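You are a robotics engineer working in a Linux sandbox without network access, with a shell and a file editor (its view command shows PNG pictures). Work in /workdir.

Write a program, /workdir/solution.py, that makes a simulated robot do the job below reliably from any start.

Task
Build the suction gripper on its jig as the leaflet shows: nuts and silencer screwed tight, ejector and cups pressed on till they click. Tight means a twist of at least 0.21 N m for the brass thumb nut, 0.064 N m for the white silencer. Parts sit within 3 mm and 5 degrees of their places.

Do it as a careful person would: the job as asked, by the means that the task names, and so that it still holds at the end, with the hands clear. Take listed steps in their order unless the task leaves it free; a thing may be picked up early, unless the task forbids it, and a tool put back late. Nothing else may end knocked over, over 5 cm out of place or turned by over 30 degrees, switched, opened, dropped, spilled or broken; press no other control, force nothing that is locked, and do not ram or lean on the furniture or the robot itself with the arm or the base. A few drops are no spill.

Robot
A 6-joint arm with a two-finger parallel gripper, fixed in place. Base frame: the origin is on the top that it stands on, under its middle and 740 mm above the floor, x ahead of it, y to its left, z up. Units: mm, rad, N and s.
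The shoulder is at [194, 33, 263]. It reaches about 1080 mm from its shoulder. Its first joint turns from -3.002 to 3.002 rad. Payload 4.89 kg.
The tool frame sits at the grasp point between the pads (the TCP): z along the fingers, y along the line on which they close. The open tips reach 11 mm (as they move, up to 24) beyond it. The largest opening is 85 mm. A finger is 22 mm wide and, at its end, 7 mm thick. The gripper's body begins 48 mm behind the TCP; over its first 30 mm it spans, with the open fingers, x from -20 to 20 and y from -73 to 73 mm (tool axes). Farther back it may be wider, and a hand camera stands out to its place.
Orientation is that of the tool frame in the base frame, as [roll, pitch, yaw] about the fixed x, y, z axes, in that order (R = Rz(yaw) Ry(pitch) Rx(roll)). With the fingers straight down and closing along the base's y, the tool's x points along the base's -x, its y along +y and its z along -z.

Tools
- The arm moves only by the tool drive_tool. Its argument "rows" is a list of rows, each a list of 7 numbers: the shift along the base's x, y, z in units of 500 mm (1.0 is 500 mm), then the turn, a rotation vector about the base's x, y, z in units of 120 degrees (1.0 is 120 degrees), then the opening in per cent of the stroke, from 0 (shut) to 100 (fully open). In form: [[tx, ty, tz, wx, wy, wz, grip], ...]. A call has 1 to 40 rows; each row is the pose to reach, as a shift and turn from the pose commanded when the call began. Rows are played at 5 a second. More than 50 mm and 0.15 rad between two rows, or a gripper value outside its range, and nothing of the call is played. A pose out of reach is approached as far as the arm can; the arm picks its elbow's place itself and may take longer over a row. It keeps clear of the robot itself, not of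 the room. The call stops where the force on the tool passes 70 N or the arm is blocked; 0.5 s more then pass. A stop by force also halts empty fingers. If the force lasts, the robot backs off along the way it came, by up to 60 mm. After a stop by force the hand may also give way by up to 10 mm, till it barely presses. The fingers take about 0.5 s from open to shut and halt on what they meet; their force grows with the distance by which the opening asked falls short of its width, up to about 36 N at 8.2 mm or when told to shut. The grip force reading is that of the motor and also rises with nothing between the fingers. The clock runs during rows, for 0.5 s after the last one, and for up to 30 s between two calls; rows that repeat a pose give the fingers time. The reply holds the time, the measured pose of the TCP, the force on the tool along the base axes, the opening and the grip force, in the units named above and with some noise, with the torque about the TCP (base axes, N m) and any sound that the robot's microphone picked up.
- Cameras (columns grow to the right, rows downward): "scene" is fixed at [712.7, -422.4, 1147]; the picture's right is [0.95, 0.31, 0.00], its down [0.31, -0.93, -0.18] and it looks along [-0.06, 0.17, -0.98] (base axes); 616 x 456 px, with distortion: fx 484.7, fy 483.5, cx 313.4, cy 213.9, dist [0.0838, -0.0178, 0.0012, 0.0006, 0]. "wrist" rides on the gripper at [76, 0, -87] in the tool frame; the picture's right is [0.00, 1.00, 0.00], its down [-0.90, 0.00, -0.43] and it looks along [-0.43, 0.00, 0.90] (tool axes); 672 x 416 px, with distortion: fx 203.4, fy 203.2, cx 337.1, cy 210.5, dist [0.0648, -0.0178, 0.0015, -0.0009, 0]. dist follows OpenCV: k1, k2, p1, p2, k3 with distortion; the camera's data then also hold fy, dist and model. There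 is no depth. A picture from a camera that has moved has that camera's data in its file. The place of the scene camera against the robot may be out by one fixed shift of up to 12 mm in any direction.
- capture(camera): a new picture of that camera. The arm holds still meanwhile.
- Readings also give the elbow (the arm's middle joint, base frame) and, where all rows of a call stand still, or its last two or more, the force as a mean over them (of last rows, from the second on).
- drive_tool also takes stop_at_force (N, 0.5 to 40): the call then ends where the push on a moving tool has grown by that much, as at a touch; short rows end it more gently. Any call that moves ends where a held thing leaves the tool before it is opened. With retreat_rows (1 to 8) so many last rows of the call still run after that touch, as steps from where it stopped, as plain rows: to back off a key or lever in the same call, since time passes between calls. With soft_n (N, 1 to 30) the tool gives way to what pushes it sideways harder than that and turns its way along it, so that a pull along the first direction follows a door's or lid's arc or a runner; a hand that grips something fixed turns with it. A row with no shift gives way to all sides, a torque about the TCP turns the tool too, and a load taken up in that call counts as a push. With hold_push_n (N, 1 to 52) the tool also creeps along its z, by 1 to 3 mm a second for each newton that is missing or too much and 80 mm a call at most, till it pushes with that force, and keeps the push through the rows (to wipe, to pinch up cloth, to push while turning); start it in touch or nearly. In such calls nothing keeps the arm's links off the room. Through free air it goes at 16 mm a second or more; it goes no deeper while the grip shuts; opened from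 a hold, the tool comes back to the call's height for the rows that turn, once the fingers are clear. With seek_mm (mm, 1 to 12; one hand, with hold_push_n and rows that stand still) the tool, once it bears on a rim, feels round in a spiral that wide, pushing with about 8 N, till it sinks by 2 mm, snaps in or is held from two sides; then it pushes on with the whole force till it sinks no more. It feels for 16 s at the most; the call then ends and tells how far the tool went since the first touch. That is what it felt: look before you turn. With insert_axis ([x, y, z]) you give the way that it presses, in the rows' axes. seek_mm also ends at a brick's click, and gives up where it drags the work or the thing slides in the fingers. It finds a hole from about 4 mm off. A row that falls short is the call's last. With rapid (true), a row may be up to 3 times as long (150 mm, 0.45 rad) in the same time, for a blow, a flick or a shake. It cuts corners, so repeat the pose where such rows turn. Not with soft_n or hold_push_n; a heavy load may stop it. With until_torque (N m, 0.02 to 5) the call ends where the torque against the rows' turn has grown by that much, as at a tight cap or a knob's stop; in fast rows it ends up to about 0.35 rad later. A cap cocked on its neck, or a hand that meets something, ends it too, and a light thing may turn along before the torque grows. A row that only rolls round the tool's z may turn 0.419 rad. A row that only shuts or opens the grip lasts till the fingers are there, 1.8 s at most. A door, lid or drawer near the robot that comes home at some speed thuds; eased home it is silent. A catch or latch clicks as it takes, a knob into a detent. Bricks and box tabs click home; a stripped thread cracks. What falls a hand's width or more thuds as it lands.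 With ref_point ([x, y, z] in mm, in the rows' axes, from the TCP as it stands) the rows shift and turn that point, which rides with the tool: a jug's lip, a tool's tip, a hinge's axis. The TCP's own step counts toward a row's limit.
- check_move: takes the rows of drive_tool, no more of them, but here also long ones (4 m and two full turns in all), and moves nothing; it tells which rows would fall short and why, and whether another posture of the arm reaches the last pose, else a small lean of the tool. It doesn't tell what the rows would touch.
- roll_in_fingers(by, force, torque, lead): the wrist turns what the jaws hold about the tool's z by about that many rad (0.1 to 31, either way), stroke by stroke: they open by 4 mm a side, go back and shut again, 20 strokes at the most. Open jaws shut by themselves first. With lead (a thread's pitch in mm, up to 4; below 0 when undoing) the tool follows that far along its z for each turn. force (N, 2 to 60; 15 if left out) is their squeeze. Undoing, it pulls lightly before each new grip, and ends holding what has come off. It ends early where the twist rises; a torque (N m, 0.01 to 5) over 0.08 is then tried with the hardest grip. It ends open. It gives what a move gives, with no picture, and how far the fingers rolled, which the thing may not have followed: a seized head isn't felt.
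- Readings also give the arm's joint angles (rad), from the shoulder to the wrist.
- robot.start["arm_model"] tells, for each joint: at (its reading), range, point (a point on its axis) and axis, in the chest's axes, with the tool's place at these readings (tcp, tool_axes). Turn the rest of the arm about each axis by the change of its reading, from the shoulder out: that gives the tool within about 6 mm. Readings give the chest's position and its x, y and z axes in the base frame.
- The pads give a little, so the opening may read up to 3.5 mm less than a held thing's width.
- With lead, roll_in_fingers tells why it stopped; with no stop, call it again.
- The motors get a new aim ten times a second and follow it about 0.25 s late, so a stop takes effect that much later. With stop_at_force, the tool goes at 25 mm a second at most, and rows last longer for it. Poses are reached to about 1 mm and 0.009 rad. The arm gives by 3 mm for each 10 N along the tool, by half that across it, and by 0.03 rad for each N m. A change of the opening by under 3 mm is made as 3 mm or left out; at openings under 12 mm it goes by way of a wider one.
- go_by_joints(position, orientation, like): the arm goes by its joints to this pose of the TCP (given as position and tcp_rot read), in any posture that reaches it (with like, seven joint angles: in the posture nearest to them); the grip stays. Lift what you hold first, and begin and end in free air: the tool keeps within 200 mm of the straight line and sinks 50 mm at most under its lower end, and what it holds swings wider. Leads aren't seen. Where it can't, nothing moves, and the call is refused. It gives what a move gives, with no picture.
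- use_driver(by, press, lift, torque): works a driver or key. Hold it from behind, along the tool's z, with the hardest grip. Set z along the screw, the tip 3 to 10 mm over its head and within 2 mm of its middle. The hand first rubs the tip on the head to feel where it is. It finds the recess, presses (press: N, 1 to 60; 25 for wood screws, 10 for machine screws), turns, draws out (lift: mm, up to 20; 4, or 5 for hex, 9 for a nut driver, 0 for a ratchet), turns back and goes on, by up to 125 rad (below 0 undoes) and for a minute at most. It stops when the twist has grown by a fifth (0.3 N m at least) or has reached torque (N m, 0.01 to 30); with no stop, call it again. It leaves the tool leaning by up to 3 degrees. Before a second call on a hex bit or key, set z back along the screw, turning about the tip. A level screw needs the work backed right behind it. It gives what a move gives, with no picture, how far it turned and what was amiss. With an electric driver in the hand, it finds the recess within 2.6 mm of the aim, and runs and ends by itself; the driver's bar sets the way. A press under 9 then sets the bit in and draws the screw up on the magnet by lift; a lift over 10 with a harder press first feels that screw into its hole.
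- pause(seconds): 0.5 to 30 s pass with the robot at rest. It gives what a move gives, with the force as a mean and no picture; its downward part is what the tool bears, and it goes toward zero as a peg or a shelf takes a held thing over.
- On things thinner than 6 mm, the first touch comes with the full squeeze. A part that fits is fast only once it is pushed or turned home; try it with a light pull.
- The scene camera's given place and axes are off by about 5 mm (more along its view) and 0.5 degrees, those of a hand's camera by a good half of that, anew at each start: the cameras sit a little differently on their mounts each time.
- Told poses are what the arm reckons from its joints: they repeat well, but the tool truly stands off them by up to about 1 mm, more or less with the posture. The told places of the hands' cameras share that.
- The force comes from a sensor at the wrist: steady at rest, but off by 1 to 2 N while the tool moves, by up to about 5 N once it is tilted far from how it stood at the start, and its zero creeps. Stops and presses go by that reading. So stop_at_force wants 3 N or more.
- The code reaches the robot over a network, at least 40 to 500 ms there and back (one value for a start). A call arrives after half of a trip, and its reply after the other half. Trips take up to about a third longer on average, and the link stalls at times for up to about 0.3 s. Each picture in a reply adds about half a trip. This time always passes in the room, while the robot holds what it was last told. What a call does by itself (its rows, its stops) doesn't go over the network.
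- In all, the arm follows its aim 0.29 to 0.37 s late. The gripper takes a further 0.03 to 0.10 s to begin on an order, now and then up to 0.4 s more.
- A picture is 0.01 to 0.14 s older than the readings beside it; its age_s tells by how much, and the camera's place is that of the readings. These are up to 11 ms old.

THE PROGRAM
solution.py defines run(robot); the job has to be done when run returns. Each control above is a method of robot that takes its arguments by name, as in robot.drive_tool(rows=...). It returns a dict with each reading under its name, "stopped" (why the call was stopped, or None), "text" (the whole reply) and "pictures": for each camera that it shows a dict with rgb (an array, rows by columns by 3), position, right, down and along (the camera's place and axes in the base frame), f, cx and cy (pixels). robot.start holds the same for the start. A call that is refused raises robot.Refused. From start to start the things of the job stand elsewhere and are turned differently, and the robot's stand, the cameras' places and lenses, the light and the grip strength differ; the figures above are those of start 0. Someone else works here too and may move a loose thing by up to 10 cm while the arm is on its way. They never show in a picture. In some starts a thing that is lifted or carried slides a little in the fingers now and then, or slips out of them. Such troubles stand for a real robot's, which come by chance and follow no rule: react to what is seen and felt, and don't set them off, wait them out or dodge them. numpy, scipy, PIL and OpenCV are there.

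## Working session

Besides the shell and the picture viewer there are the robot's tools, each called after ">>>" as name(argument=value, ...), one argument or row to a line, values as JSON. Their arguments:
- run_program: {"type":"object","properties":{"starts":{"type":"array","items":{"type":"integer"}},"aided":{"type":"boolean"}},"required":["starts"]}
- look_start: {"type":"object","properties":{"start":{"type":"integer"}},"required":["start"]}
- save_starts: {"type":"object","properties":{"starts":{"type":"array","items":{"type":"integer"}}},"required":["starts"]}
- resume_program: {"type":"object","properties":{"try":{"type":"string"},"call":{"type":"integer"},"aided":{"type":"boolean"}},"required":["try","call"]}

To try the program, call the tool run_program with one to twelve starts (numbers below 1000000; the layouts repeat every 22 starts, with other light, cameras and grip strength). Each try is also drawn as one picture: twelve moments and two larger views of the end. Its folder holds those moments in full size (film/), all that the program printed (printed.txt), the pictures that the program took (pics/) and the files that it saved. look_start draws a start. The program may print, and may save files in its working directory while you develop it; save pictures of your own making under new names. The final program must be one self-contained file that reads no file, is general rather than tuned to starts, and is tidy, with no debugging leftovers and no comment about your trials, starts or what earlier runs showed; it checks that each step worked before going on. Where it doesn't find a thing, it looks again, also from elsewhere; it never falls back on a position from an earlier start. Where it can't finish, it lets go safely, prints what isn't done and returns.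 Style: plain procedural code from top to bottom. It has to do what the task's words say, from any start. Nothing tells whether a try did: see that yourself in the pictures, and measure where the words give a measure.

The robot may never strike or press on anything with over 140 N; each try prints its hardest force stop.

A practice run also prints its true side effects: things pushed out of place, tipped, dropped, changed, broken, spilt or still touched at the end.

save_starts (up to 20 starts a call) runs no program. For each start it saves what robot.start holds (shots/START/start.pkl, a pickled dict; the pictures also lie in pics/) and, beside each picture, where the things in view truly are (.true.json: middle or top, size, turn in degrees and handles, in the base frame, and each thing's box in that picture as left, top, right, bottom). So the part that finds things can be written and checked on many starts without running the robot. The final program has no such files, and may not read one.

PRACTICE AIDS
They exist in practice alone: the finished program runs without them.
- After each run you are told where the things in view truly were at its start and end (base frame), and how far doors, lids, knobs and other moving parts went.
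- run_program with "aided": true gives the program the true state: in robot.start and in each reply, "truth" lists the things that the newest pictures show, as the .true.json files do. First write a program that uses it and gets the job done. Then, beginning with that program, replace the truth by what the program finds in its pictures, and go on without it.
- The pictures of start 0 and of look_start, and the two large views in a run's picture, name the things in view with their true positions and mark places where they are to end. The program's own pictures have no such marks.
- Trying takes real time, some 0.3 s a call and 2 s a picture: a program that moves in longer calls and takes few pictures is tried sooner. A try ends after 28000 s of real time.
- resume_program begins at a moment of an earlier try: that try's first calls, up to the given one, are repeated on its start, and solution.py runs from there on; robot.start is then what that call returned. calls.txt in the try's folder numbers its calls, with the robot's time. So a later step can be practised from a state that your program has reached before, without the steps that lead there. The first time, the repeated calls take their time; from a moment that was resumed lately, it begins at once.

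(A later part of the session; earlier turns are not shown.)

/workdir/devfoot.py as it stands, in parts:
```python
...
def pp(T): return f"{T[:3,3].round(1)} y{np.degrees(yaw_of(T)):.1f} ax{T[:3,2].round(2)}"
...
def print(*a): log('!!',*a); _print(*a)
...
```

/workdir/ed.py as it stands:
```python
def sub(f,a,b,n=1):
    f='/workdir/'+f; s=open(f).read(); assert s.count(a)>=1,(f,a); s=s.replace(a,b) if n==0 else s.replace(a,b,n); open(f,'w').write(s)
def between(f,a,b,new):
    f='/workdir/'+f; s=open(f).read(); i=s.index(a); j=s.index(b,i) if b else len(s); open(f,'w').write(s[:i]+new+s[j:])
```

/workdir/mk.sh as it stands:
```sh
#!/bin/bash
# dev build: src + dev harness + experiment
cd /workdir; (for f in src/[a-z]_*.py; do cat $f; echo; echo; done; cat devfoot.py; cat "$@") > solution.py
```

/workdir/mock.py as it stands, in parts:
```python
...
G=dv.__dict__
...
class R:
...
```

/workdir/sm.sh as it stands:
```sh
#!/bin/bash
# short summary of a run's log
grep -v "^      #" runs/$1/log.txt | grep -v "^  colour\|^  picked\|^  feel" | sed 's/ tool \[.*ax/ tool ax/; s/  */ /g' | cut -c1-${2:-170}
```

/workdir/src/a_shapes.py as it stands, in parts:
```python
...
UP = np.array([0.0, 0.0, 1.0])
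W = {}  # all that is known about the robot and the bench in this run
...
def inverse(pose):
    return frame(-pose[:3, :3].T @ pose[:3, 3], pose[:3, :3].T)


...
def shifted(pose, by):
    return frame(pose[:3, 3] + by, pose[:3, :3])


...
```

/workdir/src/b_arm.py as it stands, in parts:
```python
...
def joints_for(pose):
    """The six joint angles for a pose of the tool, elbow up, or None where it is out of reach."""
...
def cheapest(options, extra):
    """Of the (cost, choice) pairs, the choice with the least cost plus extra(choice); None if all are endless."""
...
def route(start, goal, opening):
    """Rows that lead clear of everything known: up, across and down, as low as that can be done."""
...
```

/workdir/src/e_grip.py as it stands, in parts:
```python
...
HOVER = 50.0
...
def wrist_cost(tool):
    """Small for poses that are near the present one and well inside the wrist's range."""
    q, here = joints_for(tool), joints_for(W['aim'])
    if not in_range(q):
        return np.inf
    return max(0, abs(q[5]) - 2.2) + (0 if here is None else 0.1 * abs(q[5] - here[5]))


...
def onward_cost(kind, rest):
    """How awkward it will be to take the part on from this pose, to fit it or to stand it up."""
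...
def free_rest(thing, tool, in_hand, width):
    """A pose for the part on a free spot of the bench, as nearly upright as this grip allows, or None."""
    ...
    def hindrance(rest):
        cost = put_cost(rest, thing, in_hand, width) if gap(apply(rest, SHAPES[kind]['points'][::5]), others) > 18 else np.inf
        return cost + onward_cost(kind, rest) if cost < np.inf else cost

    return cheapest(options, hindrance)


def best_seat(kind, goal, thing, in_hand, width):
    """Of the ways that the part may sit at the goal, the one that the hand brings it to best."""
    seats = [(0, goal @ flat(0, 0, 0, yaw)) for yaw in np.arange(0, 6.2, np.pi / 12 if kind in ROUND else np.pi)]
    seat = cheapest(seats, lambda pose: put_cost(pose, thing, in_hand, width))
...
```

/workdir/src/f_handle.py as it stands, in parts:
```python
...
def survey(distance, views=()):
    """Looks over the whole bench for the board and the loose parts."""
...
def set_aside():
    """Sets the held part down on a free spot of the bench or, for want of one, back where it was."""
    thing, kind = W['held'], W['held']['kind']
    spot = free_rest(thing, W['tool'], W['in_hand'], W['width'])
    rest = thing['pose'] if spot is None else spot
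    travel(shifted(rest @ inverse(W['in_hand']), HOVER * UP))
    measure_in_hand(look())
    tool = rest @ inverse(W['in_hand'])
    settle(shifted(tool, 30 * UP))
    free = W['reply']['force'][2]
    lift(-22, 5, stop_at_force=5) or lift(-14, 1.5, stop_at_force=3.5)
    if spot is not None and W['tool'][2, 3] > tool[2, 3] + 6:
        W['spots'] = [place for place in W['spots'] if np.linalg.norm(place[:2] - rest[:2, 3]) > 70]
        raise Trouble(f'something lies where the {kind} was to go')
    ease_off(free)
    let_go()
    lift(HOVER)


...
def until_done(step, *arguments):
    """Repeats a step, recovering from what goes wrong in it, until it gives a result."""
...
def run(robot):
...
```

```bash
cd /workdir && cat > m_d7.py <<'EOF'
from mock import *
import mock,traceback
n=int(sys.argv[1]); rb=mock.rb=R(n)
r0=G['route']; last=[]
def rr(a,b,o):
    r=r0(a,b,o); last[:]=[a,b,o]; return r
G['route']=rr
def pr(*a):
    print(*a, pp(W['tool']), joints_for(W['tool']), W['held'] and pp(W['tool']@W['in_hand']), rb.ev)
    if 'Trying' in a[0]:
        print(pp(last[1]),joints_for(last[1]),last[2]); pickle.dump(({k:v for k,v in W.items() if k!='robot'},last),open('stuck.pkl','wb')); sys.exit()
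G['print']=pr
G['build']=lambda:(survey(330, until_done(find_bench)[1:]),until_done(lay_out, []))
run(rb)
EOF
(for s in 1 2 3; do SEED=$s OMP_NUM_THREADS=1 python3 m_d7.py 7; done > a.txt &) ; for s in 4 5 6; do SEED=$s OMP_NUM_THREADS=1 python3 m_d7.py 7; done; sleep 10; cat a.txt
```

```text
Trying again: there is no clear way for the arm. [ 762.3 -210.3   85.1] yaw -119.00 ax [-0.  0. -1.] [-0.47  0.8   1.4   2.2   1.57 -1.54] [ 767.73 -200.51   88.66] yaw -55.09 ax [-0.23 -0.41 -0.88] ['silencer(1019 T90 L46->T0 L44)']
[265.78  87.04  78.17] yaw -58.94 ax [ 0.45 -0.76 -0.47] [ 0.74  0.62  2.75  3.    2.62 -1.16] 26.0
Trying again: there is no clear way for the arm. [ 762.3 -209.5   85.1] yaw -119.00 ax [ 0. -0. -1.] [-0.47  0.8   1.41  2.21  1.57 -1.54] [ 767.76 -199.65   88.66] yaw -55.07 ax [-0.23 -0.41 -0.88] ['silencer(1019 T90 L46->T0 L44)', 'cup(982 T0 L23->T0 L23)', 'sleeve(737 T90 L11->T90 L11)', 'sleeve(730 T90 L46->T0 L44)', 'cup(605 T0 L0->T0 L0)']
[265.79  87.    78.23] yaw -59.07 ax [ 0.46 -0.76 -0.47] [ 0.74  0.62  2.75  3.    2.62 -1.16] 26.0
Trying again: there is no clear way for the arm. [ 762.3 -209.6   85.1] yaw -119.00 ax [ 0. -0. -1.] [-0.47  0.8   1.41  2.21  1.57 -1.54] [ 767.75 -199.77   88.66] yaw -55.07 ax [-0.23 -0.41 -0.88] ['cup(605 T0 L0->T0 L0)', 'silencer(1019 T90 L46->T0 L44)']
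[265.78  87.01  78.21] yaw -59.07 ax [ 0.46 -0.76 -0.47] [ 0.74  0.62  2.75  3.    2.62 -1.16] 26.0
Trying again: there is no clear way for the arm. [ 762.  -210.5   85.1] yaw -119.00 ax [ 0. -0. -1.] [-0.48  0.8   1.41  2.21  1.57 -1.54] [ 767.45 -200.66   88.66] yaw -55.07 ax [-0.23 -0.41 -0.88] ['sleeve(737 T90 L11->T90 L11)', 'cup(605 T0 L0->T0 L0)', 'sleeve(870 T90 L46->T0 L44)', 'cup(982 T0 L23->T0 L23)', 'silencer(1019 T90 L46->T0 L44)']
[265.78  87.01  78.22] yaw -59.07 ax [ 0.46 -0.76 -0.47] [ 0.74  0.62  2.75  3.    2.62 -1.16] 26.0
Trying again: there is no clear way for the arm. [ 762.4 -210.1   85.1] yaw -119.00 ax [ 0. -0. -1.] [-0.47  0.8   1.4   2.21  1.57 -1.54] [ 767.87 -200.24   88.66] yaw -55.07 ax [-0.23 -0.41 -0.88] ['cup(982 T0 L23->T0 L23)', 'silencer(1019 T90 L46->T0 L44)']
[265.79  87.    78.24] yaw -59.07 ax [ 0.46 -0.76 -0.47] [ 0.74  0.62  2.75  3.    2.62 -1.16] 26.0
Trying again: there is no clear way for the arm. [ 763.1 -210.2   85. ] yaw -119.00 ax [-0.  0. -1.] [-0.47  0.8   1.4   2.2   1.57 -1.54] [ 768.59 -200.31   88.66] yaw -55.09 ax [-0.23 -0.41 -0.88] ['silencer(1019 T90 L46->T0 L44)']
[265.85  86.91  78.23] yaw -58.94 ax [ 0.45 -0.76 -0.47] [ 0.74  0.62  2.75  3.    2.62 -1.16] 26.0
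```

```bash
cd /workdir && python3 - <<'EOF'
from ed import *
sub('src/e_grip.py','''    return max(0, abs(q[5]) - 2.2) + (0 if here is None else 0.1 * abs(q[5] - here[5]))''',
'''    strain = max(0, abs(q[5]) - 2.2) + 4 * max(0, q[2] - 2.4) + 4 * max(0, abs(q[4] - np.pi / 2) - 0.6)
    return strain + (0 if here is None else 0.1 * abs(q[5] - here[5]))''')
sub('src/e_grip.py','''"""Small for poses that are near the present one and well inside the wrist's range."""''','''"""Small for poses that are near the present one and well inside the range of the wrist and the elbow."""''')
sub('src/e_grip.py','''        return cost + onward_cost(kind, rest) if cost < np.inf else cost

    return cheapest(options, hindrance)''','''        return cost + onward_cost(kind, rest) if cost < np.inf else cost

    for _ in range(4):
        rest = cheapest(options, hindrance)
        if rest is None or route(shifted(tool, HOVER * UP), shifted(rest @ inverse(in_hand), HOVER * UP), width):
            return rest
        options = [(cost, other) for cost, other in options if np.linalg.norm(other[:3, 3] - rest[:3, 3]) > 60]
    return None''')
sub('src/f_handle.py','''    spot = free_rest(thing, W['tool'], W['in_hand'], W['width'])''','''    spot = free_rest(thing, shifted(W['aim'], -HOVER * UP), W['in_hand'], W['width'])''')
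EOF
(for s in 1 2 ; do SEED=$s OMP_NUM_THREADS=1 python3 m_d7.py 7; done > a.txt &) ; for s in 4 5 ; do SEED=$s OMP_NUM_THREADS=1 python3 m_d7.py 7; done; sleep 20; cat a.txt
```

```text
Not fitted: 1 x spine, 2 x rail, 2 x nut, 1 x ejector, 1 x silencer, 4 x sleeve, 4 x cup. [895.1 124.4 330. ] yaw -105.02 ax [ 0.18  0.67 -0.72] [-0.22  0.77  0.98  1.79  0.8  -1.51] None ['silencer(1019 T90 L46->T0 L44)', 'cup(734 T152 L0->T90 L62)', 'sleeve(737 T90 L11->T90 L11)', 'cup(225 T54 L34->T0 L19)', 'cup(605 T0 L0->T0 L0)', 'cup(982 T0 L23->T0 L23)', 'sleeve(852 T90 L46->T0 L44)']
Not fitted: 1 x spine, 2 x rail, 2 x nut, 1 x ejector, 1 x silencer, 4 x sleeve, 4 x cup. [449.6 -14.  330. ] yaw -88.98 ax [-0.01  0.33 -0.94] [-0.58 -0.23  2.06  1.63  1.29 -2.19] None ['silencer(1019 T90 L46->T0 L44)', 'cup(982 T0 L23->T0 L23)', 'sleeve(737 T90 L11->T90 L11)', 'sleeve(730 T90 L46->T0 L44)', 'cup(605 T0 L0->T0 L0)', 'cup(734 T152 L0->T90 L62)', 'cup(225 T54 L34->T0 L19)']
Not fitted: 1 x spine, 2 x rail, 2 x nut, 1 x ejector, 1 x silencer, 4 x sleeve, 4 x cup. [449.8 -14.5 330. ] yaw -88.98 ax [-0.01  0.33 -0.94] [-0.58 -0.23  2.06  1.63  1.29 -2.19] None ['sleeve(737 T90 L11->T90 L11)', 'cup(605 T0 L0->T0 L0)', 'sleeve(870 T90 L46->T0 L44)', 'cup(982 T0 L23->T0 L23)', 'silencer(1019 T90 L46->T0 L44)', 'cup(734 T152 L0->T90 L62)', 'cup(225 T54 L34->T0 L19)']
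Not fitted: 1 x spine, 2 x rail, 2 x nut, 1 x ejector, 1 x silencer, 4 x sleeve, 4 x cup. [749.8 -10.2 330. ] yaw 90.01 ax [-0. -0. -1.] [-0.21  0.47  1.28  1.75  1.57  1.36] None ['cup(982 T0 L23->T0 L23)', 'silencer(1019 T90 L46->T0 L44)', 'cup(734 T152 L0->T90 L62)', 'sleeve(737 T90 L11->T90 L11)', 'cup(224 T54 L34->T0 L19)', 'sleeve(730 T90 L46->T0 L44)', 'cup(605 T0 L0->T0 L0)']
```

```bash
cd /workdir && ./mk.sh /dev/null && python3 -c "import ast;ast.parse(open('solution.py').read())"
```

```text
(no output)
```

>>> run_program(
  starts=[66,68,73,76,78,79,80,81,84,86],
  aided=true,
)

```text
start 66: the program ran to its end; ended at 5336 s after 2521 calls; force stops 0; side effects: none; picture: runs/030_start66/film.png
truly, at the start (base frame, mm): gripper spine middle [269.0, -267.0, 20.0], turned 6.0 degrees; black cup rail middle [411.0, -86.0, 23.0], turned 155.0 degrees; yellow buffer sleeve middle [903.0, -221.0, 19.0], turned 70.0 degrees; yellow buffer sleeve middle [1065.0, -18.0, 11.0], turned 21.0 degrees; black cup rail middle [311.0, -90.0, 23.0], turned 4.0 degrees; yellow buffer sleeve middle [789.0, -69.0, 19.0], turned -149.0 degrees; yellow buffer sleeve middle [874.0, -284.0, 11.0], turned 61.0 degrees; brass thumb nut middle [706.0, 6.0, 10.0], turned -165.0 degrees; blue suction cup middle [528.0, 35.0, 17.0], turned 173.0 degrees; blue suction cup middle [934.0, 45.0, 17.0], turned 80.0 degrees; brass thumb nut middle [814.0, 26.0, 8.0], turned 91.0 degrees; blue suction cup middle [830.0, -143.0, 25.0], turned 153.0 degrees; blue suction cup middle [688.0, -287.0, 17.0], turned 25.0 degrees; red vacuum ejector middle [197.0, -116.0, 13.0], turned 25.0 degrees; white silencer middle [857.0, -7.0, 11.0], turned 122.0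 degrees; leaflet middle [623.0, 176.0, 133.0], turned 0.0 degrees
truly, at the end (base frame, mm): gripper spine middle [600.0, -110.0, 60.0], turned 0.0 degrees; black cup rail middle [504.0, -110.0, 79.0], turned 180.0 degrees; yellow buffer sleeve middle [903.0, -221.0, 19.0], turned 70.0 degrees; yellow buffer sleeve middle [928.0, 131.0, 11.0], turned 50.0 degrees; black cup rail middle [694.0, -110.0, 79.0], turned 0.0 degrees; yellow buffer sleeve middle [789.0, -69.0, 19.0], turned -149.0 degrees; yellow buffer sleeve middle [874.0, -284.0, 11.0], turned 61.0 degrees; brass thumb nut middle [505.0, -109.0, 78.0], turned 124.0 degrees; blue suction cup middle [528.0, 35.0, 17.0], turned 173.0 degrees; blue suction cup middle [934.0, 45.0, 17.0], turned 80.0 degrees; brass thumb nut middle [695.0, -111.0, 78.0], turned 47.0 degrees; blue suction cup middle [830.0, -143.0, 25.0], turned 153.0 degrees; blue suction cup middle [688.0, -287.0, 17.0], turned 25.0 degrees; red vacuum ejector middle [600.0, -110.0, 69.0], turned -180.0 degrees; white silencer middle [857.0, -7.0, 11.0], turned 122.0 degrees; leaflet middle [623.0, 177.0, 133.0], turned 1.0 degrees
Trying again: no loose silencer is to be found.
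Trying again: no loose silencer is to be found.
Trying again: no loose silencer is to be found.
Trying again: no loose silencer is to be found.
Trying again: no loose silencer is to be found.
Trying again: no loose silencer is to be found.
Trying again: no loose silencer is to be found.
Trying again: no loose silencer is to be found.
Trying again: no loose silencer is to be found.
Trying again: no loose silencer is to be found.
Giving up: no loose silencer is to be found.
Not fitted: 1 x silencer, 4 x sleeve, 4 x cup.

start 68: the program ran to its end; ended at 1810 s after 880 calls; force stops 0; side effects: none; picture: runs/030_start68/film.png
truly, at the start (base frame, mm): gripper spine middle [493.0, -191.0, 20.0], turned -163.0 degrees; black cup rail middle [463.0, -5.0, 23.0], turned 7.0 degrees; yellow buffer sleeve middle [684.0, 123.0, 11.0], turned -174.0 degrees; yellow buffer sleeve middle [883.0, -4.0, 19.0], turned 28.0 degrees; black cup rail middle [319.0, 70.0, 23.0], turned -3.0 degrees; yellow buffer sleeve middle [1017.0, -71.0, 19.0], turned 53.0 degrees; yellow buffer sleeve middle [821.0, -201.0, 11.0], turned 94.0 degrees; brass thumb nut middle [919.0, -167.0, 12.0], turned -17.0 degrees; blue suction cup middle [1086.0, -194.0, 17.0], turned 85.0 degrees; blue suction cup middle [799.0, -141.0, 17.0], turned -96.0 degrees; brass thumb nut middle [977.0, -200.0, 8.0], turned 39.0 degrees; blue suction cup middle [690.0, -195.0, 17.0], turned 74.0 degrees; blue suction cup middle [937.0, 109.0, 17.0], turned 98.0 degrees; red vacuum ejector middle [376.0, -30.0, 13.0], turned 96.0 degrees; white silencer middle [708.0, -76.0, 21.0], turned 96.0 degrees
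truly, at the end (base frame, mm): gripper spine middle [650.0, -10.0, 60.0], turned 0.0 degrees; black cup rail middle [471.0, -191.0, 23.0], turned 1.0 degrees; yellow buffer sleeve middle [684.0, 123.0, 11.0], turned -174.0 degrees; yellow buffer sleeve middle [883.0, -4.0, 19.0], turned 28.0 degrees; black cup rail middle [746.0, -10.0, 79.0], turned -180.0 degrees; yellow buffer sleeve middle [948.0, 230.0, 11.0], turned 83.0 degrees; yellow buffer sleeve middle [821.0, -201.0, 11.0], turned 94.0 degrees; brass thumb nut middle [921.0, -189.0, 8.0], turned 6.0 degrees; blue suction cup middle [859.0, 141.0, 17.0], turned 115.0 degrees; blue suction cup middle [799.0, -141.0, 17.0], turned -96.0 degrees; brass thumb nut middle [741.0, -160.0, 8.0], turned 38.0 degrees; blue suction cup middle [690.0, -195.0, 17.0], turned 74.0 degrees; blue suction cup middle [937.0, 109.0, 17.0], turned 98.0 degrees; red vacuum ejector middle [376.0, -30.0, 13.0], turned 96.0 degrees; white silencer middle [289.0, 291.0, 17.0], turned 112.0 degrees
Trying again: the rail has left the fingers.
Trying again: the rail does not go in.
Trying again: the rail does not go in.
Trying again: the rail does not go in.
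Trying again: the rail does not go in.
Trying again: the rail does not go in.
Trying again: the rail does not go in.
Trying again: the rail does not go in.
Trying again: the rail does not go in.
Trying again: the rail does not go in.
Giving up: the rail does not go in.
Not fitted: 2 x rail, 2 x nut, 1 x ejector, 1 x silencer, 4 x sleeve, 4 x cup.

start 73: the program ran to its end; ended at 1989 s after 712 calls; force stops 0; side effects: none; picture: runs/030_start73/film.png
truly, at the start (base frame, mm): gripper spine middle [366.0, -319.0, 20.0], turned -7.0 degrees; black cup rail middle [406.0, -109.0, 23.0], turned -161.0 degrees; yellow buffer sleeve middle [814.0, -347.0, 11.0], turned -67.0 degrees; yellow buffer sleeve middle [878.0, -367.0, 11.0], turned 130.0 degrees; black cup rail middle [308.0, -128.0, 23.0], turned 8.0 degrees; yellow buffer sleeve middle [680.0, -354.0, 11.0], turned 92.0 degrees; yellow buffer sleeve middle [752.0, -254.0, 10.0], turned 105.0 degrees; brass thumb nut middle [626.0, -311.0, 8.0], turned 137.0 degrees; blue suction cup middle [764.0, -207.0, 24.0], turned 61.0 degrees; blue suction cup middle [823.0, -19.0, 17.0], turned -47.0 degrees; brass thumb nut middle [886.0, -155.0, 16.0], turned 145.0 degrees; blue suction cup middle [654.0, -116.0, 27.0], turned -113.0 degrees; blue suction cup middle [1008.0, -255.0, 25.0], turned 56.0 degrees; red vacuum ejector middle [204.0, -85.0, 13.0], turned 25.0 degrees; white silencer middle [1079.0, 4.0, 11.0], turned 58.0 degrees; leaflet middle [578.0, 152.0, 133.0], turned 5.0 degrees
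truly, at the end (base frame, mm): gripper spine middle [600.0, -160.0, 60.0], turned 0.0 degrees; black cup rail middle [695.0, -160.0, 79.0], turned -180.0 degrees; yellow buffer sleeve middle [505.0, -80.0, 81.0], turned -67.0 degrees; yellow buffer sleeve middle [504.0, -239.0, 81.0], turned 115.0 degrees; black cup rail middle [505.0, -160.0, 79.0], turned 0.0 degrees; yellow buffer sleeve middle [695.0, -240.0, 81.0], turned 94.0 degrees; yellow buffer sleeve middle [695.0, -81.0, 81.0], turned -144.0 degrees; brass thumb nut middle [695.0, -161.0, 78.0], turned 120.0 degrees; blue suction cup middle [695.0, -80.0, 109.0], turned -24.0 degrees; blue suction cup middle [505.0, -80.0, 109.0], turned -60.0 degrees; brass thumb nut middle [505.0, -160.0, 78.0], turned 45.0 degrees; blue suction cup middle [695.0, -240.0, 109.0], turned -111.0 degrees; blue suction cup middle [504.0, -240.0, 109.0], turned 159.0 degrees; red vacuum ejector middle [600.0, -160.0, 69.0], turned 180.0 degrees; white silencer middle [600.0, -160.0, 91.0], turned 2.0 degrees; leaflet middle [578.0, 152.0, 133.0], turned 5.0 degrees
Trying again: the fingers met something above the cup.
The gripper is built.

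start 76: the program ran to its end; ended at 1944 s after 709 calls; force stops 0; side effects: none; picture: runs/030_start76/film.png
truly, at the start (base frame, mm): gripper spine middle [351.0, -221.0, 20.0], turned 4.0 degrees; black cup rail middle [425.0, 31.0, 23.0], turned -14.0 degrees; yellow buffer sleeve middle [444.0, -163.0, 10.0], turned -82.0 degrees; yellow buffer sleeve middle [726.0, -243.0, 11.0], turned -69.0 degrees; black cup rail middle [338.0, -5.0, 23.0], turned 5.0 degrees; yellow buffer sleeve middle [1085.0, -124.0, 10.0], turned 97.0 degrees; yellow buffer sleeve middle [948.0, -4.0, 19.0], turned 147.0 degrees; brass thumb nut middle [743.0, 84.0, 8.0], turned 163.0 degrees; blue suction cup middle [806.0, -250.0, 17.0], turned -165.0 degrees; blue suction cup middle [978.0, -91.0, 25.0], turned 95.0 degrees; brass thumb nut middle [629.0, -209.0, 8.0], turned 169.0 degrees; blue suction cup middle [956.0, 114.0, 17.0], turned 42.0 degrees; blue suction cup middle [913.0, -245.0, 17.0], turned 19.0 degrees; red vacuum ejector middle [235.0, -69.0, 13.0], turned -26.0 degrees; white silencer middle [690.0, -98.0, 21.0], turned -150.0 degrees
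truly, at the end (base frame, mm): gripper spine middle [600.0, -60.0, 60.0], turned 0.0 degrees; black cup rail middle [505.0, -60.0, 79.0], turned 0.0 degrees; yellow buffer sleeve middle [505.0, -140.0, 81.0], turned -74.0 degrees; yellow buffer sleeve middle [695.0, -140.0, 81.0], turned -68.0 degrees; black cup rail middle [695.0, -60.0, 79.0], turned 0.0 degrees; yellow buffer sleeve middle [506.0, 19.0, 81.0], turned 179.0 degrees; yellow buffer sleeve middle [695.0, 19.0, 81.0], turned 149.0 degrees; brass thumb nut middle [505.0, -60.0, 78.0], turned -11.0 degrees; blue suction cup middle [506.0, 20.0, 109.0], turned -150.0 degrees; blue suction cup middle [695.0, 20.0, 109.0], turned 93.0 degrees; brass thumb nut middle [695.0, -61.0, 78.0], turned 152.0 degrees; blue suction cup middle [505.0, -140.0, 109.0], turned 13.0 degrees; blue suction cup middle [696.0, -140.0, 109.0], turned 20.0 degrees; red vacuum ejector middle [600.0, -60.0, 69.0], turned 0.0 degrees; white silencer middle [600.0, -60.0, 91.0], turned -58.0 degrees; leaflet middle [604.0, 268.0, 133.0], turned 0.0 degrees
Trying again: the arm was stopped on its way: out of reach.
Trying again: the arm was stopped on its way: out of reach.
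Trying again: the arm was stopped on its way: out of reach.
Trying again: the arm was stopped on its way: out of reach.
Trying again: the spine does not go in.
Trying again: the cup did not click.
The gripper is built.

start 78: the program ran to its end; ended at 1204 s after 419 calls; force stops 0; side effects: none; picture: runs/030_start78/film.png
truly, at the start (base frame, mm): gripper spine middle [208.0, -485.0, 20.0], turned -10.0 degrees; black cup rail middle [271.0, -317.0, 23.0], turned 0.0 degrees; yellow buffer sleeve middle [877.0, -344.0, 19.0], turned -43.0 degrees; yellow buffer sleeve middle [639.0, -515.0, 11.0], turned -54.0 degrees; black cup rail middle [201.0, -241.0, 23.0], turned 0.0 degrees; yellow buffer sleeve middle [843.0, -173.0, 11.0], turned 47.0 degrees; yellow buffer sleeve middle [493.0, -459.0, 11.0], turned 175.0 degrees; brass thumb nut middle [404.0, -251.0, 18.0], turned -123.0 degrees; blue suction cup middle [644.0, -407.0, 25.0], turned 93.0 degrees; blue suction cup middle [858.0, -415.0, 25.0], turned -110.0 degrees; brass thumb nut middle [390.0, -465.0, 8.0], turned -55.0 degrees; blue suction cup middle [581.0, -453.0, 17.0], turned -98.0 degrees; blue suction cup middle [649.0, -210.0, 17.0], turned -85.0 degrees; red vacuum ejector middle [38.0, -238.0, 13.0], turned -38.0 degrees; white silencer middle [501.0, -518.0, 11.0], turned -32.0 degrees; leaflet middle [463.0, -44.0, 133.0], turned -7.0 degrees
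truly, at the end (base frame, mm): gripper spine middle [450.0, -310.0, 60.0], turned 0.0 degrees; black cup rail middle [355.0, -309.0, 79.0], turned 180.0 degrees; yellow buffer sleeve middle [877.0, -344.0, 19.0], turned -43.0 degrees; yellow buffer sleeve middle [639.0, -515.0, 11.0], turned -54.0 degrees; black cup rail middle [544.0, -310.0, 79.0], turned 0.0 degrees; yellow buffer sleeve middle [843.0, -173.0, 11.0], turned 47.0 degrees; yellow buffer sleeve middle [493.0, -459.0, 11.0], turned 175.0 degrees; brass thumb nut middle [545.0, -311.0, 78.0], turned -161.0 degrees; blue suction cup middle [644.0, -407.0, 25.0], turned 93.0 degrees; blue suction cup middle [858.0, -415.0, 25.0], turned -110.0 degrees; brass thumb nut middle [355.0, -309.0, 78.0], turned -137.0 degrees; blue suction cup middle [581.0, -453.0, 17.0], turned -98.0 degrees; blue suction cup middle [649.0, -210.0, 17.0], turned -85.0 degrees; red vacuum ejector middle [38.0, -238.0, 13.0], turned -38.0 degrees; white silencer middle [452.0, -490.0, 17.0], turned -5.0 degrees; leaflet middle [459.0, -40.0, 133.0], turned -6.0 degrees
Trying again: the arm was stopped on its way: out of reach.
Trying again: the arm was stopped on its way: out of reach.
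Trying again: the arm was stopped on its way: out of reach.
Trying again: the arm was stopped on its way: out of reach.
Trying again: the arm was stopped on its way: out of reach.
Trying again: the arm was stopped on its way: out of reach.
Trying again: the arm was stopped on its way: out of reach.
Trying again: the arm was stopped on its way: out of reach.
Trying again: the arm was stopped on its way: out of reach.
Trying again: the arm was stopped on its way: out of reach.
Giving up: the arm was stopped on its way: out of reach.
Not fitted: 1 x ejector, 1 x silencer, 4 x sleeve, 4 x cup.

start 79: the program ran to its end; ended at 1547 s after 655 calls; force stops 0; side effects: none; picture: runs/030_start79/film.png
truly, at the start (base frame, mm): gripper spine middle [381.0, -267.0, 20.0], turned -17.0 degrees; black cup rail middle [456.0, -51.0, 23.0], turned -2.0 degrees; yellow buffer sleeve middle [614.0, -319.0, 11.0], turned -19.0 degrees; yellow buffer sleeve middle [723.0, -70.0, 21.0], turned -116.0 degrees; black cup rail middle [366.0, -70.0, 23.0], turned 171.0 degrees; yellow buffer sleeve middle [928.0, -304.0, 11.0], turned -177.0 degrees; yellow buffer sleeve middle [723.0, -154.0, 21.0], turned 28.0 degrees; brass thumb nut middle [869.0, -306.0, 8.0], turned 84.0 degrees; blue suction cup middle [826.0, -105.0, 25.0], turned 128.0 degrees; blue suction cup middle [703.0, -295.0, 17.0], turned 136.0 degrees; brass thumb nut middle [1077.0, -216.0, 16.0], turned -98.0 degrees; blue suction cup middle [934.0, -4.0, 17.0], turned -31.0 degrees; blue suction cup middle [818.0, 39.0, 17.0], turned 41.0 degrees; red vacuum ejector middle [277.0, -115.0, 13.0], turned -14.0 degrees; white silencer middle [1101.0, -132.0, 12.0], turned 80.0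 degrees
truly, at the end (base frame, mm): gripper spine middle [650.0, -110.0, 60.0], turned 0.0 degrees; black cup rail middle [554.0, -109.0, 79.0], turned 0.0 degrees; yellow buffer sleeve middle [745.0, -30.0, 81.0], turned -11.0 degrees; yellow buffer sleeve middle [554.0, -30.0, 81.0], turned -97.0 degrees; black cup rail middle [745.0, -109.0, 79.0], turned -180.0 degrees; yellow buffer sleeve middle [744.0, -189.0, 81.0], turned -178.0 degrees; yellow buffer sleeve middle [554.0, -189.0, 81.0], turned 19.0 degrees; brass thumb nut middle [555.0, -110.0, 78.0], turned 44.0 degrees; blue suction cup middle [745.0, -29.0, 109.0], turned 131.0 degrees; blue suction cup middle [745.0, -189.0, 109.0], turned 155.0 degrees; brass thumb nut middle [745.0, -110.0, 78.0], turned -114.0 degrees; blue suction cup middle [554.0, -189.0, 109.0], turned -62.0 degrees; blue suction cup middle [554.0, -29.0, 109.0], turned 27.0 degrees; red vacuum ejector middle [650.0, -110.0, 69.0], turned 1.0 degrees; white silencer middle [650.0, -110.0, 91.0], turned -131.0 degrees; leaflet middle [666.0, 221.0, 133.0], turned -2.0 degrees
Trying again: the sleeve has left the fingers.
Trying again: the spine has left the fingers.
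The gripper is built.

start 80: the program ran to its end; ended at 2085 s after 756 calls; force stops 0; side effects: none; picture: runs/030_start80/film.png
truly, at the start (base frame, mm): gripper spine middle [238.0, -536.0, 20.0], turned 1.0 degrees; black cup rail middle [306.0, -295.0, 23.0], turned -15.0 degrees; yellow buffer sleeve middle [805.0, -355.0, 19.0], turned 43.0 degrees; yellow buffer sleeve middle [892.0, -405.0, 19.0], turned -150.0 degrees; black cup rail middle [207.0, -347.0, 23.0], turned -2.0 degrees; yellow buffer sleeve middle [649.0, -344.0, 10.0], turned 88.0 degrees; yellow buffer sleeve middle [754.0, -211.0, 11.0], turned -150.0 degrees; brass thumb nut middle [743.0, -518.0, 12.0], turned -18.0 degrees; blue suction cup middle [852.0, -484.0, 25.0], turned -72.0 degrees; blue suction cup middle [484.0, -311.0, 27.0], turned -17.0 degrees; brass thumb nut middle [828.0, -555.0, 8.0], turned 113.0 degrees; blue suction cup middle [555.0, -543.0, 17.0], turned -177.0 degrees; blue suction cup middle [637.0, -422.0, 17.0], turned -132.0 degrees; red vacuum ejector middle [134.0, -299.0, 13.0], turned -13.0 degrees; white silencer middle [859.0, -272.0, 11.0], turned -54.0 degrees; leaflet middle [573.0, -52.0, 133.0], turned 4.0 degrees
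truly, at the end (base frame, mm): gripper spine middle [500.0, -360.0, 60.0], turned 0.0 degrees; black cup rail middle [405.0, -359.0, 79.0], turned 0.0 degrees; yellow buffer sleeve middle [595.0, -280.0, 81.0], turned 43.0 degrees; yellow buffer sleeve middle [406.0, -279.0, 81.0], turned 173.0 degrees; black cup rail middle [595.0, -360.0, 79.0], turned 0.0 degrees; yellow buffer sleeve middle [595.0, -439.0, 81.0], turned 17.0 degrees; yellow buffer sleeve middle [404.0, -439.0, 81.0], turned 165.0 degrees; brass thumb nut middle [405.0, -360.0, 78.0], turned -56.0 degrees; blue suction cup middle [405.0, -279.0, 109.0], turned -71.0 degrees; blue suction cup middle [404.0, -439.0, 109.0], turned -47.0 degrees; brass thumb nut middle [595.0, -360.0, 78.0], turned 38.0 degrees; blue suction cup middle [594.0, -440.0, 109.0], turned -176.0 degrees; blue suction cup middle [595.0, -280.0, 109.0], turned -119.0 degrees; red vacuum ejector middle [500.0, -360.0, 69.0], turned 1.0 degrees; white silencer middle [500.0, -360.0, 91.0], turned -56.0 degrees; leaflet middle [578.0, -63.0, 133.0], turned 6.0 degrees
Trying again: the fingers did not close on the nut.
Trying again: there is no room to move the nut.
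Trying again: the leaflet is not where it was.
The gripper is built.

start 81: the program ran to its end; ended at 1500 s after 622 calls; force stops 0; side effects: none; picture: runs/030_start81/film.png
truly, at the start (base frame, mm): gripper spine middle [334.0, 150.0, 20.0], turned 34.0 degrees; black cup rail middle [139.0, 339.0, 23.0], turned 49.0 degrees; yellow buffer sleeve middle [311.0, 425.0, 21.0], turned -73.0 degrees; yellow buffer sleeve middle [679.0, 473.0, 11.0], turned 56.0 degrees; black cup rail middle [125.0, 241.0, 23.0], turned 42.0 degrees; yellow buffer sleeve middle [547.0, 638.0, 19.0], turned -10.0 degrees; yellow buffer sleeve middle [552.0, 775.0, 11.0], turned -87.0 degrees; brass thumb nut middle [453.0, 689.0, 8.0], turned 14.0 degrees; blue suction cup middle [834.0, 632.0, 17.0], turned -121.0 degrees; blue suction cup middle [404.0, 518.0, 27.0], turned -99.0 degrees; brass thumb nut middle [530.0, 587.0, 16.0], turned 81.0 degrees; blue suction cup middle [750.0, 544.0, 17.0], turned 75.0 degrees; blue suction cup middle [330.0, 603.0, 17.0], turned 142.0 degrees; red vacuum ejector middle [40.0, 177.0, 13.0], turned 41.0 degrees; white silencer middle [598.0, 592.0, 19.0], turned 35.0 degrees
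truly, at the end (base frame, mm): gripper spine middle [361.0, 417.0, 60.0], turned 45.0 degrees; black cup rail middle [293.0, 351.0, 79.0], turned 45.0 degrees; yellow buffer sleeve middle [349.0, 294.0, 81.0], turned -89.0 degrees; yellow buffer sleeve middle [484.0, 427.0, 81.0], turned 54.0 degrees; black cup rail middle [429.0, 484.0, 79.0], turned 44.0 degrees; yellow buffer sleeve middle [237.0, 407.0, 81.0], turned -11.0 degrees; yellow buffer sleeve middle [372.0, 541.0, 81.0], turned -88.0 degrees; brass thumb nut middle [428.0, 484.0, 78.0], turned -32.0 degrees; blue suction cup middle [349.0, 294.0, 109.0], turned -120.0 degrees; blue suction cup middle [485.0, 427.0, 109.0], turned -113.0 degrees; brass thumb nut middle [293.0, 350.0, 78.0], turned -32.0 degrees; blue suction cup middle [373.0, 541.0, 109.0], turned 83.0 degrees; blue suction cup middle [236.0, 407.0, 109.0], turned 139.0 degrees; red vacuum ejector middle [361.0, 417.0, 69.0], turned 45.0 degrees; white silencer middle [361.0, 417.0, 91.0], turned -104.0 degrees; leaflet middle [185.0, 714.0, 133.0], turned 43.0 degrees
Trying again: the cup did not click.
Trying again: the cup has left the fingers.
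The gripper is built.

start 84: the program ran to its end; ended at 967 s after 391 calls; force stops 0; side effects: none; picture: runs/030_start84/film.png
truly, at the start (base frame, mm): gripper spine middle [253.0, -233.0, 20.0], turned 9.0 degrees; black cup rail middle [375.0, -53.0, 23.0], turned -6.0 degrees; yellow buffer sleeve middle [899.0, -272.0, 11.0], turned 132.0 degrees; yellow buffer sleeve middle [688.0, -7.0, 11.0], turned 21.0 degrees; black cup rail middle [579.0, -237.0, 23.0], turned 92.0 degrees; yellow buffer sleeve middle [961.0, -268.0, 11.0], turned -98.0 degrees; yellow buffer sleeve middle [772.0, -265.0, 11.0], turned -2.0 degrees; brass thumb nut middle [812.0, 107.0, 8.0], turned -154.0 degrees; blue suction cup middle [900.0, -108.0, 25.0], turned 34.0 degrees; blue suction cup middle [749.0, 82.0, 17.0], turned 167.0 degrees; brass thumb nut middle [720.0, -269.0, 8.0], turned -155.0 degrees; blue suction cup middle [695.0, -153.0, 17.0], turned 45.0 degrees; blue suction cup middle [858.0, -275.0, 17.0], turned -167.0 degrees; red vacuum ejector middle [307.0, -116.0, 13.0], turned -91.0 degrees; white silencer middle [979.0, -190.0, 19.0], turned -15.0 degrees
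truly, at the end (base frame, mm): gripper spine middle [550.0, -60.0, 60.0], turned 180.0 degrees; black cup rail middle [455.0, -59.0, 79.0], turned 0.0 degrees; yellow buffer sleeve middle [899.0, -272.0, 11.0], turned 132.0 degrees; yellow buffer sleeve middle [760.0, 150.0, 11.0], turned 22.0 degrees; black cup rail middle [645.0, -61.0, 79.0], turned 180.0 degrees; yellow buffer sleeve middle [939.0, -238.0, 11.0], turned -98.0 degrees; yellow buffer sleeve middle [772.0, -265.0, 11.0], turned -2.0 degrees; brass thumb nut middle [500.0, -57.0, 64.0], turned 141.0 degrees; blue suction cup middle [900.0, -108.0, 25.0], turned 34.0 degrees; blue suction cup middle [749.0, 82.0, 17.0], turned 167.0 degrees; brass thumb nut middle [645.0, -60.0, 78.0], turned -171.0 degrees; blue suction cup middle [431.0, -242.0, 17.0], turned -53.0 degrees; blue suction cup middle [820.0, -270.0, 17.0], turned 173.0 degrees; red vacuum ejector middle [307.0, -116.0, 13.0], turned -91.0 degrees; white silencer middle [979.0, -190.0, 19.0], turned -15.0 degrees; leaflet middle [478.0, 194.0, 133.0], turned -6.0 degrees
Trying again: the nut does not go in.
Trying again: the nut does not screw in.
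Trying again: the hand does not get to the nut's place.
Trying again: the hand does not get to the nut's place.
Trying again: the hand does not get to the nut's place.
Trying again: the hand does not get to the nut's place.
Trying again: the hand does not get to the nut's place.
Trying again: the hand does not get to the nut's place.
Trying again: the hand does not get to the nut's place.
Trying again: the hand does not get to the nut's place.
Giving up: the hand does not get to the nut's place.
Not fitted: 1 x nut, 1 x ejector, 1 x silencer, 4 x sleeve, 4 x cup.

start 86: the program ran to its end; ended at 1741 s after 649 calls; force stops 0; side effects: none; picture: runs/030_start86/film.png
truly, at the start (base frame, mm): gripper spine middle [412.0, -296.0, 20.0], turned 51.0 degrees; black cup rail middle [368.0, -44.0, 23.0], turned -133.0 degrees; yellow buffer sleeve middle [641.0, 369.0, 11.0], turned -36.0 degrees; yellow buffer sleeve middle [985.0, 336.0, 11.0], turned -142.0 degrees; black cup rail middle [291.0, -152.0, 23.0], turned 24.0 degrees; yellow buffer sleeve middle [756.0, 133.0, 19.0], turned 113.0 degrees; yellow buffer sleeve middle [791.0, 318.0, 19.0], turned 139.0 degrees; brass thumb nut middle [577.0, -146.0, 8.0], turned -78.0 degrees; blue suction cup middle [782.0, 1.0, 17.0], turned -62.0 degrees; blue suction cup middle [616.0, -54.0, 17.0], turned -62.0 degrees; brass thumb nut middle [900.0, 130.0, 8.0], turned 150.0 degrees; blue suction cup middle [530.0, 96.0, 27.0], turned -97.0 degrees; blue suction cup middle [711.0, 215.0, 25.0], turned -105.0 degrees; red vacuum ejector middle [490.0, -311.0, 13.0], turned 47.0 degrees; white silencer middle [848.0, 31.0, 11.0], turned -80.0 degrees; leaflet middle [352.0, 299.0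, 133.0], turned 47.0 degrees
truly, at the end (base frame, mm): gripper spine middle [537.0, 29.0, 60.0], turned 45.0 degrees; black cup rail middle [470.0, -38.0, 79.0], turned -135.0 degrees; yellow buffer sleeve middle [526.0, -94.0, 81.0], turned -82.0 degrees; yellow buffer sleeve middle [414.0, 19.0, 81.0], turned -155.0 degrees; black cup rail middle [605.0, 96.0, 79.0], turned 45.0 degrees; yellow buffer sleeve middle [549.0, 153.0, 81.0], turned 114.0 degrees; yellow buffer sleeve middle [661.0, 38.0, 81.0], turned 111.0 degrees; brass thumb nut middle [605.0, 96.0, 78.0], turned -82.0 degrees; blue suction cup middle [414.0, 19.0, 109.0], turned -76.0 degrees; blue suction cup middle [661.0, 39.0, 109.0], turned -48.0 degrees; brass thumb nut middle [470.0, -38.0, 78.0], turned 89.0 degrees; blue suction cup middle [526.0, -95.0, 109.0], turned -117.0 degrees; blue suction cup middle [549.0, 153.0, 109.0], turned -107.0 degrees; red vacuum ejector middle [537.0, 29.0, 69.0], turned 46.0 degrees; white silencer middle [537.0, 29.0, 91.0], turned 55.0 degrees; leaflet middle [342.0, 293.0, 133.0], turned 48.0 degrees
The gripper is built.
```

```bash
cd /workdir; grep -c "leant" runs/030*/log.txt | tr '\n' ' '; grep -h "^real" runs/030*/log.txt | tr '\n' ' '; grep -h "leant" runs/030*/log.txt | sed 's/.*w[0-9.]*\/[0-9.]*//' | cut -c1-150 | sort | uniq -c | head; echo; grep -n "out of reach" runs/030_start78/log.txt | head -3 | cut -c1-420;  grep -n "out of reach" runs/030_start76/log.txt | head -3 | cut -c1-420; ./sm.sh 030_start78 | grep -A6 "mount ejector" | cut -c1-200
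```

```text
runs/030_start66/log.txt:0 runs/030_start68/log.txt:0 runs/030_start73/log.txt:0 runs/030_start76/log.txt:0 runs/030_start78/log.txt:0 runs/030_start79/log.txt:0 runs/030_start80/log.txt:0 runs/030_start81/log.txt:0 runs/030_start84/log.txt:0 runs/030_start86/log.txt:0 real 5090.189146757126 real 2036.6473336219788 real 2256.382087945938 real 2228.3901495933533 real 1627.173897266388 real 1881.0222024917603 real 2343.349675655365 real 1810.0435910224915 real 1473.4620752334595 real 2038.507274389267 
404:      #316 drive 4  t993.2 p[64.4, -264.4, 81.7] F[-1.0, 1.4, -2.8] w42.0/0.0 out of reach, approached as far as the arm can: row 2 (row 2: the arm would meet the robot's body; short by 3.0 mm and 0.035 rad)
405:!! Trying again: the arm was stopped on its way: out of reach.
416:      #325 drive 4  t1011.3 p[67.0, -264.7, 77.6] F[-0.6, 0.7, -3.0] w42.4/0.2 out of reach, approached as far as the arm can: row 3 (row 3: the arm would meet the robot's body; short by 9.0 mm and 0.105 rad)
52:      #45 drive 11  t122.7 p[426.5, -164.2, 93.2] F[-1.2, -1.3, 0.2] w27.2/0.0 out of reach, approached as far as the arm can: row 11 (row 11: the arm would meet the robot's body; short by 14.0 mm and 0.017 rad)
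53:!! Trying again: the arm was stopped on its way: out of reach.
55:      #47 drive 18  t130.6 p[426.5, -164.2, 94.1] F[-1.1, -1.3, -0.1] w85.3/0.1 out of reach, approached as far as the arm can: row 1 (row 1: the arm would meet the robot's body; short by 6.0 mm and 0.0 rad)
== mount ejector call 308 t973.4 real 1454
 scan: ejector[ 37 -239 13] T0 0.85=0.90*0.71 err[-0.7 -0.7 0.2] T0
 pick ejector[ 37 -239 13] T0 0.85=0.90*0.71 err[-0.7 -0.7 0.2] T0 tool ax[-0.57 0.44 -0.7 ] open 42
!! Trying again: the arm was stopped on its way: out of reach.
 scan: ejector[ 37 -239 13] T0 0.85=0.90*0.72 err[-0.5 -0.8 0.3] T0
 pick ejector[ 37 -239 13] T0 0.85=0.90*0.72 err[-0.5 -0.8 0.3] T0 tool ax[-0.57 0.44 -0.7 ] open 42
!! Trying again: the arm was stopped on its way: out of reach.
```

```bash
cd /workdir && ./sm.sh 030_start66 400 | grep "scan" | grep -o "silencer\[[^|]*" | head -8; ./sm.sh 030_start68 150 | awk '/mount spine/{p=1} p' | head -32
```

```text
silencer[858 -7 10] T87 0.19=0.33*0.44 err[ 0.9 0.4 -1. ] T90
silencer[858 -6 11] T90 0.21=0.33*0.46 err[ 0.5 0.9 -0.2] T90
silencer[858 -6 11] T90 0.19=0.31*0.45 err[ 0.9 0.8 -0.1] T90
silencer[858 -6 11] T90 0.20=0.32*0.46 err[ 0.
silencer[858 -6 11] T90 0.27=0.42*0.46 err[ 1. 0.8 -0.1] T90
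silencer[858 -7 10] T88 0.22=0.38*0.46 err[ 0.7 0.4 -1.2] T90
silencer[857 -6 11] T90 0.22=0.36*0.44 err[ 0.4 0.7 -0.3] T90
silencer[858 -6 11] T90 0.20=0.32*0.45 err[ 0.8 0.7 -0.2] T90
== mount spine call 175 t396.7 real 821
 scan: spine[ 493 -190 20] T0 0.65=0.80*0.56 err[ 0.3 0.6 -0.2] T0
 pick spine[ 493 -190 20] T0 0.65=0.80*0.56 err[ 0.3 0.6 -0.2] T0 tool ax[ 0. -0. -1.] open 56
 in_hand moved [-0.4 0.2 -0. ] [-0.1 0.1 -0. ] err[-0.1 0.3 0.1] T0
 in after 7 calls at [-1. -0. 0.3]
 let go spine [649.1 -9.6 40.3] y-179.6 ax[-0. -0. 1.] tool ax [ 0. -0. -1.]
== mount rail call 204 t460.0 real 892
 scan: rail[320 71 22] T0 0.72=0.86*0.60 err[ 0.7 0.9 -0.6] T0 | ejector[376 -15 13] T0 0.29=0.53*0.41 err[-0.4 15. -0.2] T0
 pick rail[320 71 22] T0 0.72=0.86*0.60 err[ 0.7 0.9 -0.6] T0 tool ax[-0.01 -0.2 -0.98] open 42
 in_hand moved [-0.9 -0. 0. ] [ 0. -0. -0.2] err[ 0.3 0.3 -1. ] T1
 let go rail [349. 138.8 -0.1] y-3.2 ax[0. 0. 1.] tool ax [-0.19 0.01 -0.98]
 scan: rail[350 139 23] T0 0.82=0.87*0.72 err[ 0.6 0.1 -0.2] T0
 pick rail[350 139 23] T0 0.82=0.87*0.72 err[ 0.6 0.1 -0.2] T0 tool ax[ 0. 0. -1.] open 42
 in_hand moved [ 0.7 0.2 -0. ] [-0.1 -0. -0.2] err[-0.1 -0.3 -0.3] T0
!! Trying again: the rail has left the fingers.
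 scan: cup[ 691 -195 17] T0 0.74=0.84*0.73 err[ 0.8 -0.1 -0.3] T0 | sleeve[683 123 11] T0 0.73=0.85*0.71 err[-0.7 0.4 0.1] T0 | nut[ 742 -159 8] T0 0.
 scan: rail[463 -5 22] T0 0.83=0.88*0.72 err[ 0.5 0.2 -0.5] T0
 pick rail[463 -5 22] T0 0.83=0.88*0.72 err[ 0.5 0.2 -0.5] T0 tool ax[ 0. 0. -1.] open 42
 in_hand moved [ 0.3 0.1 -0. ] [-0. 0. -0.1] err[-0.2 0.6 -0.7] T0
!! Trying again: the rail does not go in.
 in_hand moved [-0. 0. -0.] [ 0. 0.1 -0.1] err[-0.1 0.7 -1.2] T1
 let go rail [ 470.8 -190.2 -0.6] y90.9 ax[-0. 0. 1.] tool ax [-0. -0. -1.]
 scan: rail[ 471 -191 23] T0 0.80=0.86*0.70 err[ 0.1 0.4 -0.2] T0
 pick rail[ 471 -191 23] T0 0.80=0.86*0.70 err[ 0.1 0.4 -0.2] T0 tool ax[ 0. 0. -1.] open 42
 in_hand moved [-0.3 0.2 -0. ] [-0.1 -0. 0.1] err[-0.4 0.4 -0.3] T0
!! Trying again: the rail does not go in.
 in_hand moved [ 0.1 -0.1 -3.5] [ 0. 0.1 -0.2] err[-0.3 0.3 -0.7] T1
 let go rail [ 470.6 -190.5 0.2] y90.7 ax[-0. 0. 1.] tool ax [ 0. -0.01 -1. ]
 scan: rail[ 471 -191 22] T0 0.83=0.87*0.74 err[-0. 0.5 -0.6] T0
 pick rail[ 471 -191 22] T0 0.83=0.87*0.74 err[-0. 0.5 -0.6] T0 tool ax[ 0. 0. -1.] open 42
 in_hand moved [-0.3 0.2 -0. ] [-0. -0. 0.] err[-0.1 0.6 -0.3] T0
!! Trying again: the rail does not go in.
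```

```bash
cd /workdir && awk '/== mount nut/{p++} p==1' runs/030_start84/log.txt | awk '/feel/{q=1} q' | sed 's/  */ /g' | cut -c1-190 | awk 'NR<14 || (NR>40 && NR<48) || NR>58' | head -60
```

```text
 feel nut [645.2 -59.8 98.4] y-149.9 ax[ 0. 0. -1.]
 #257 drive 1 t572.5 p[643.0, -56.6, 116.3] F[-0.3, -0.6, -0.3] w29.6/34.1
 #258 drive 8 [3.5] t574.7 p[643.4, -56.6, 106.9] F[0.1, -0.2, 0.5] w29.6/34.2 stopped in row 8: FORCE
 #259 drive 9 [3.5] t577.1 p[645.4, -59.8, 105.4] F[0.3, -0.1, 0.0] w29.2/33.6 stopped in row 9: FORCE
 in after 3 calls at [ 0.2 -0. 7. ]
 #260 roll_ 0 [25, 1.25, 0.4] t641.4 p[645.2, -58.8, 101.6] F[0.0, -0.6, -0.1] w44.0/0.0 fingers rolled: 19.199 strokes: 7
 #261 roll_ 0 [25, 1.25, 0.4] t703.5 p[645.4, -58.9, 98.7] F[-0.1, 0.1, 0.1] w42.2/0.0 fingers rolled: 15.708 strokes: 6
 #262 roll_ 0 [25, 1.25, 0.4] t736.6 p[645.2, -59.5, 98.2] F[-0.9, 0.0, -0.3] w42.2/0.0 fingers rolled: 3.176 strokes: 4 stopped: the twist at the wrist rose to the torque asked for
 #263 roll_ 0 [25, 1.25, 0.4] t748.4 p[644.8, -60.1, 98.4] F[-0.2, -0.3, -0.3] w42.2/0.0 fingers rolled: 0.0 strokes: 2 stopped: the twist at the wrist rose to the torque asked for
 screwed 7.6
 #264 drive 3 t749.8 p[644.8, -60.0, 148.6] F[-0.3, -0.1, -0.6] w42.2/0.1
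 #265 drive 1 t750.7 p[644.8, -59.9, 148.6] F[-0.1, -0.2, -0.6] w42.2/0.0
 #266 capture
```

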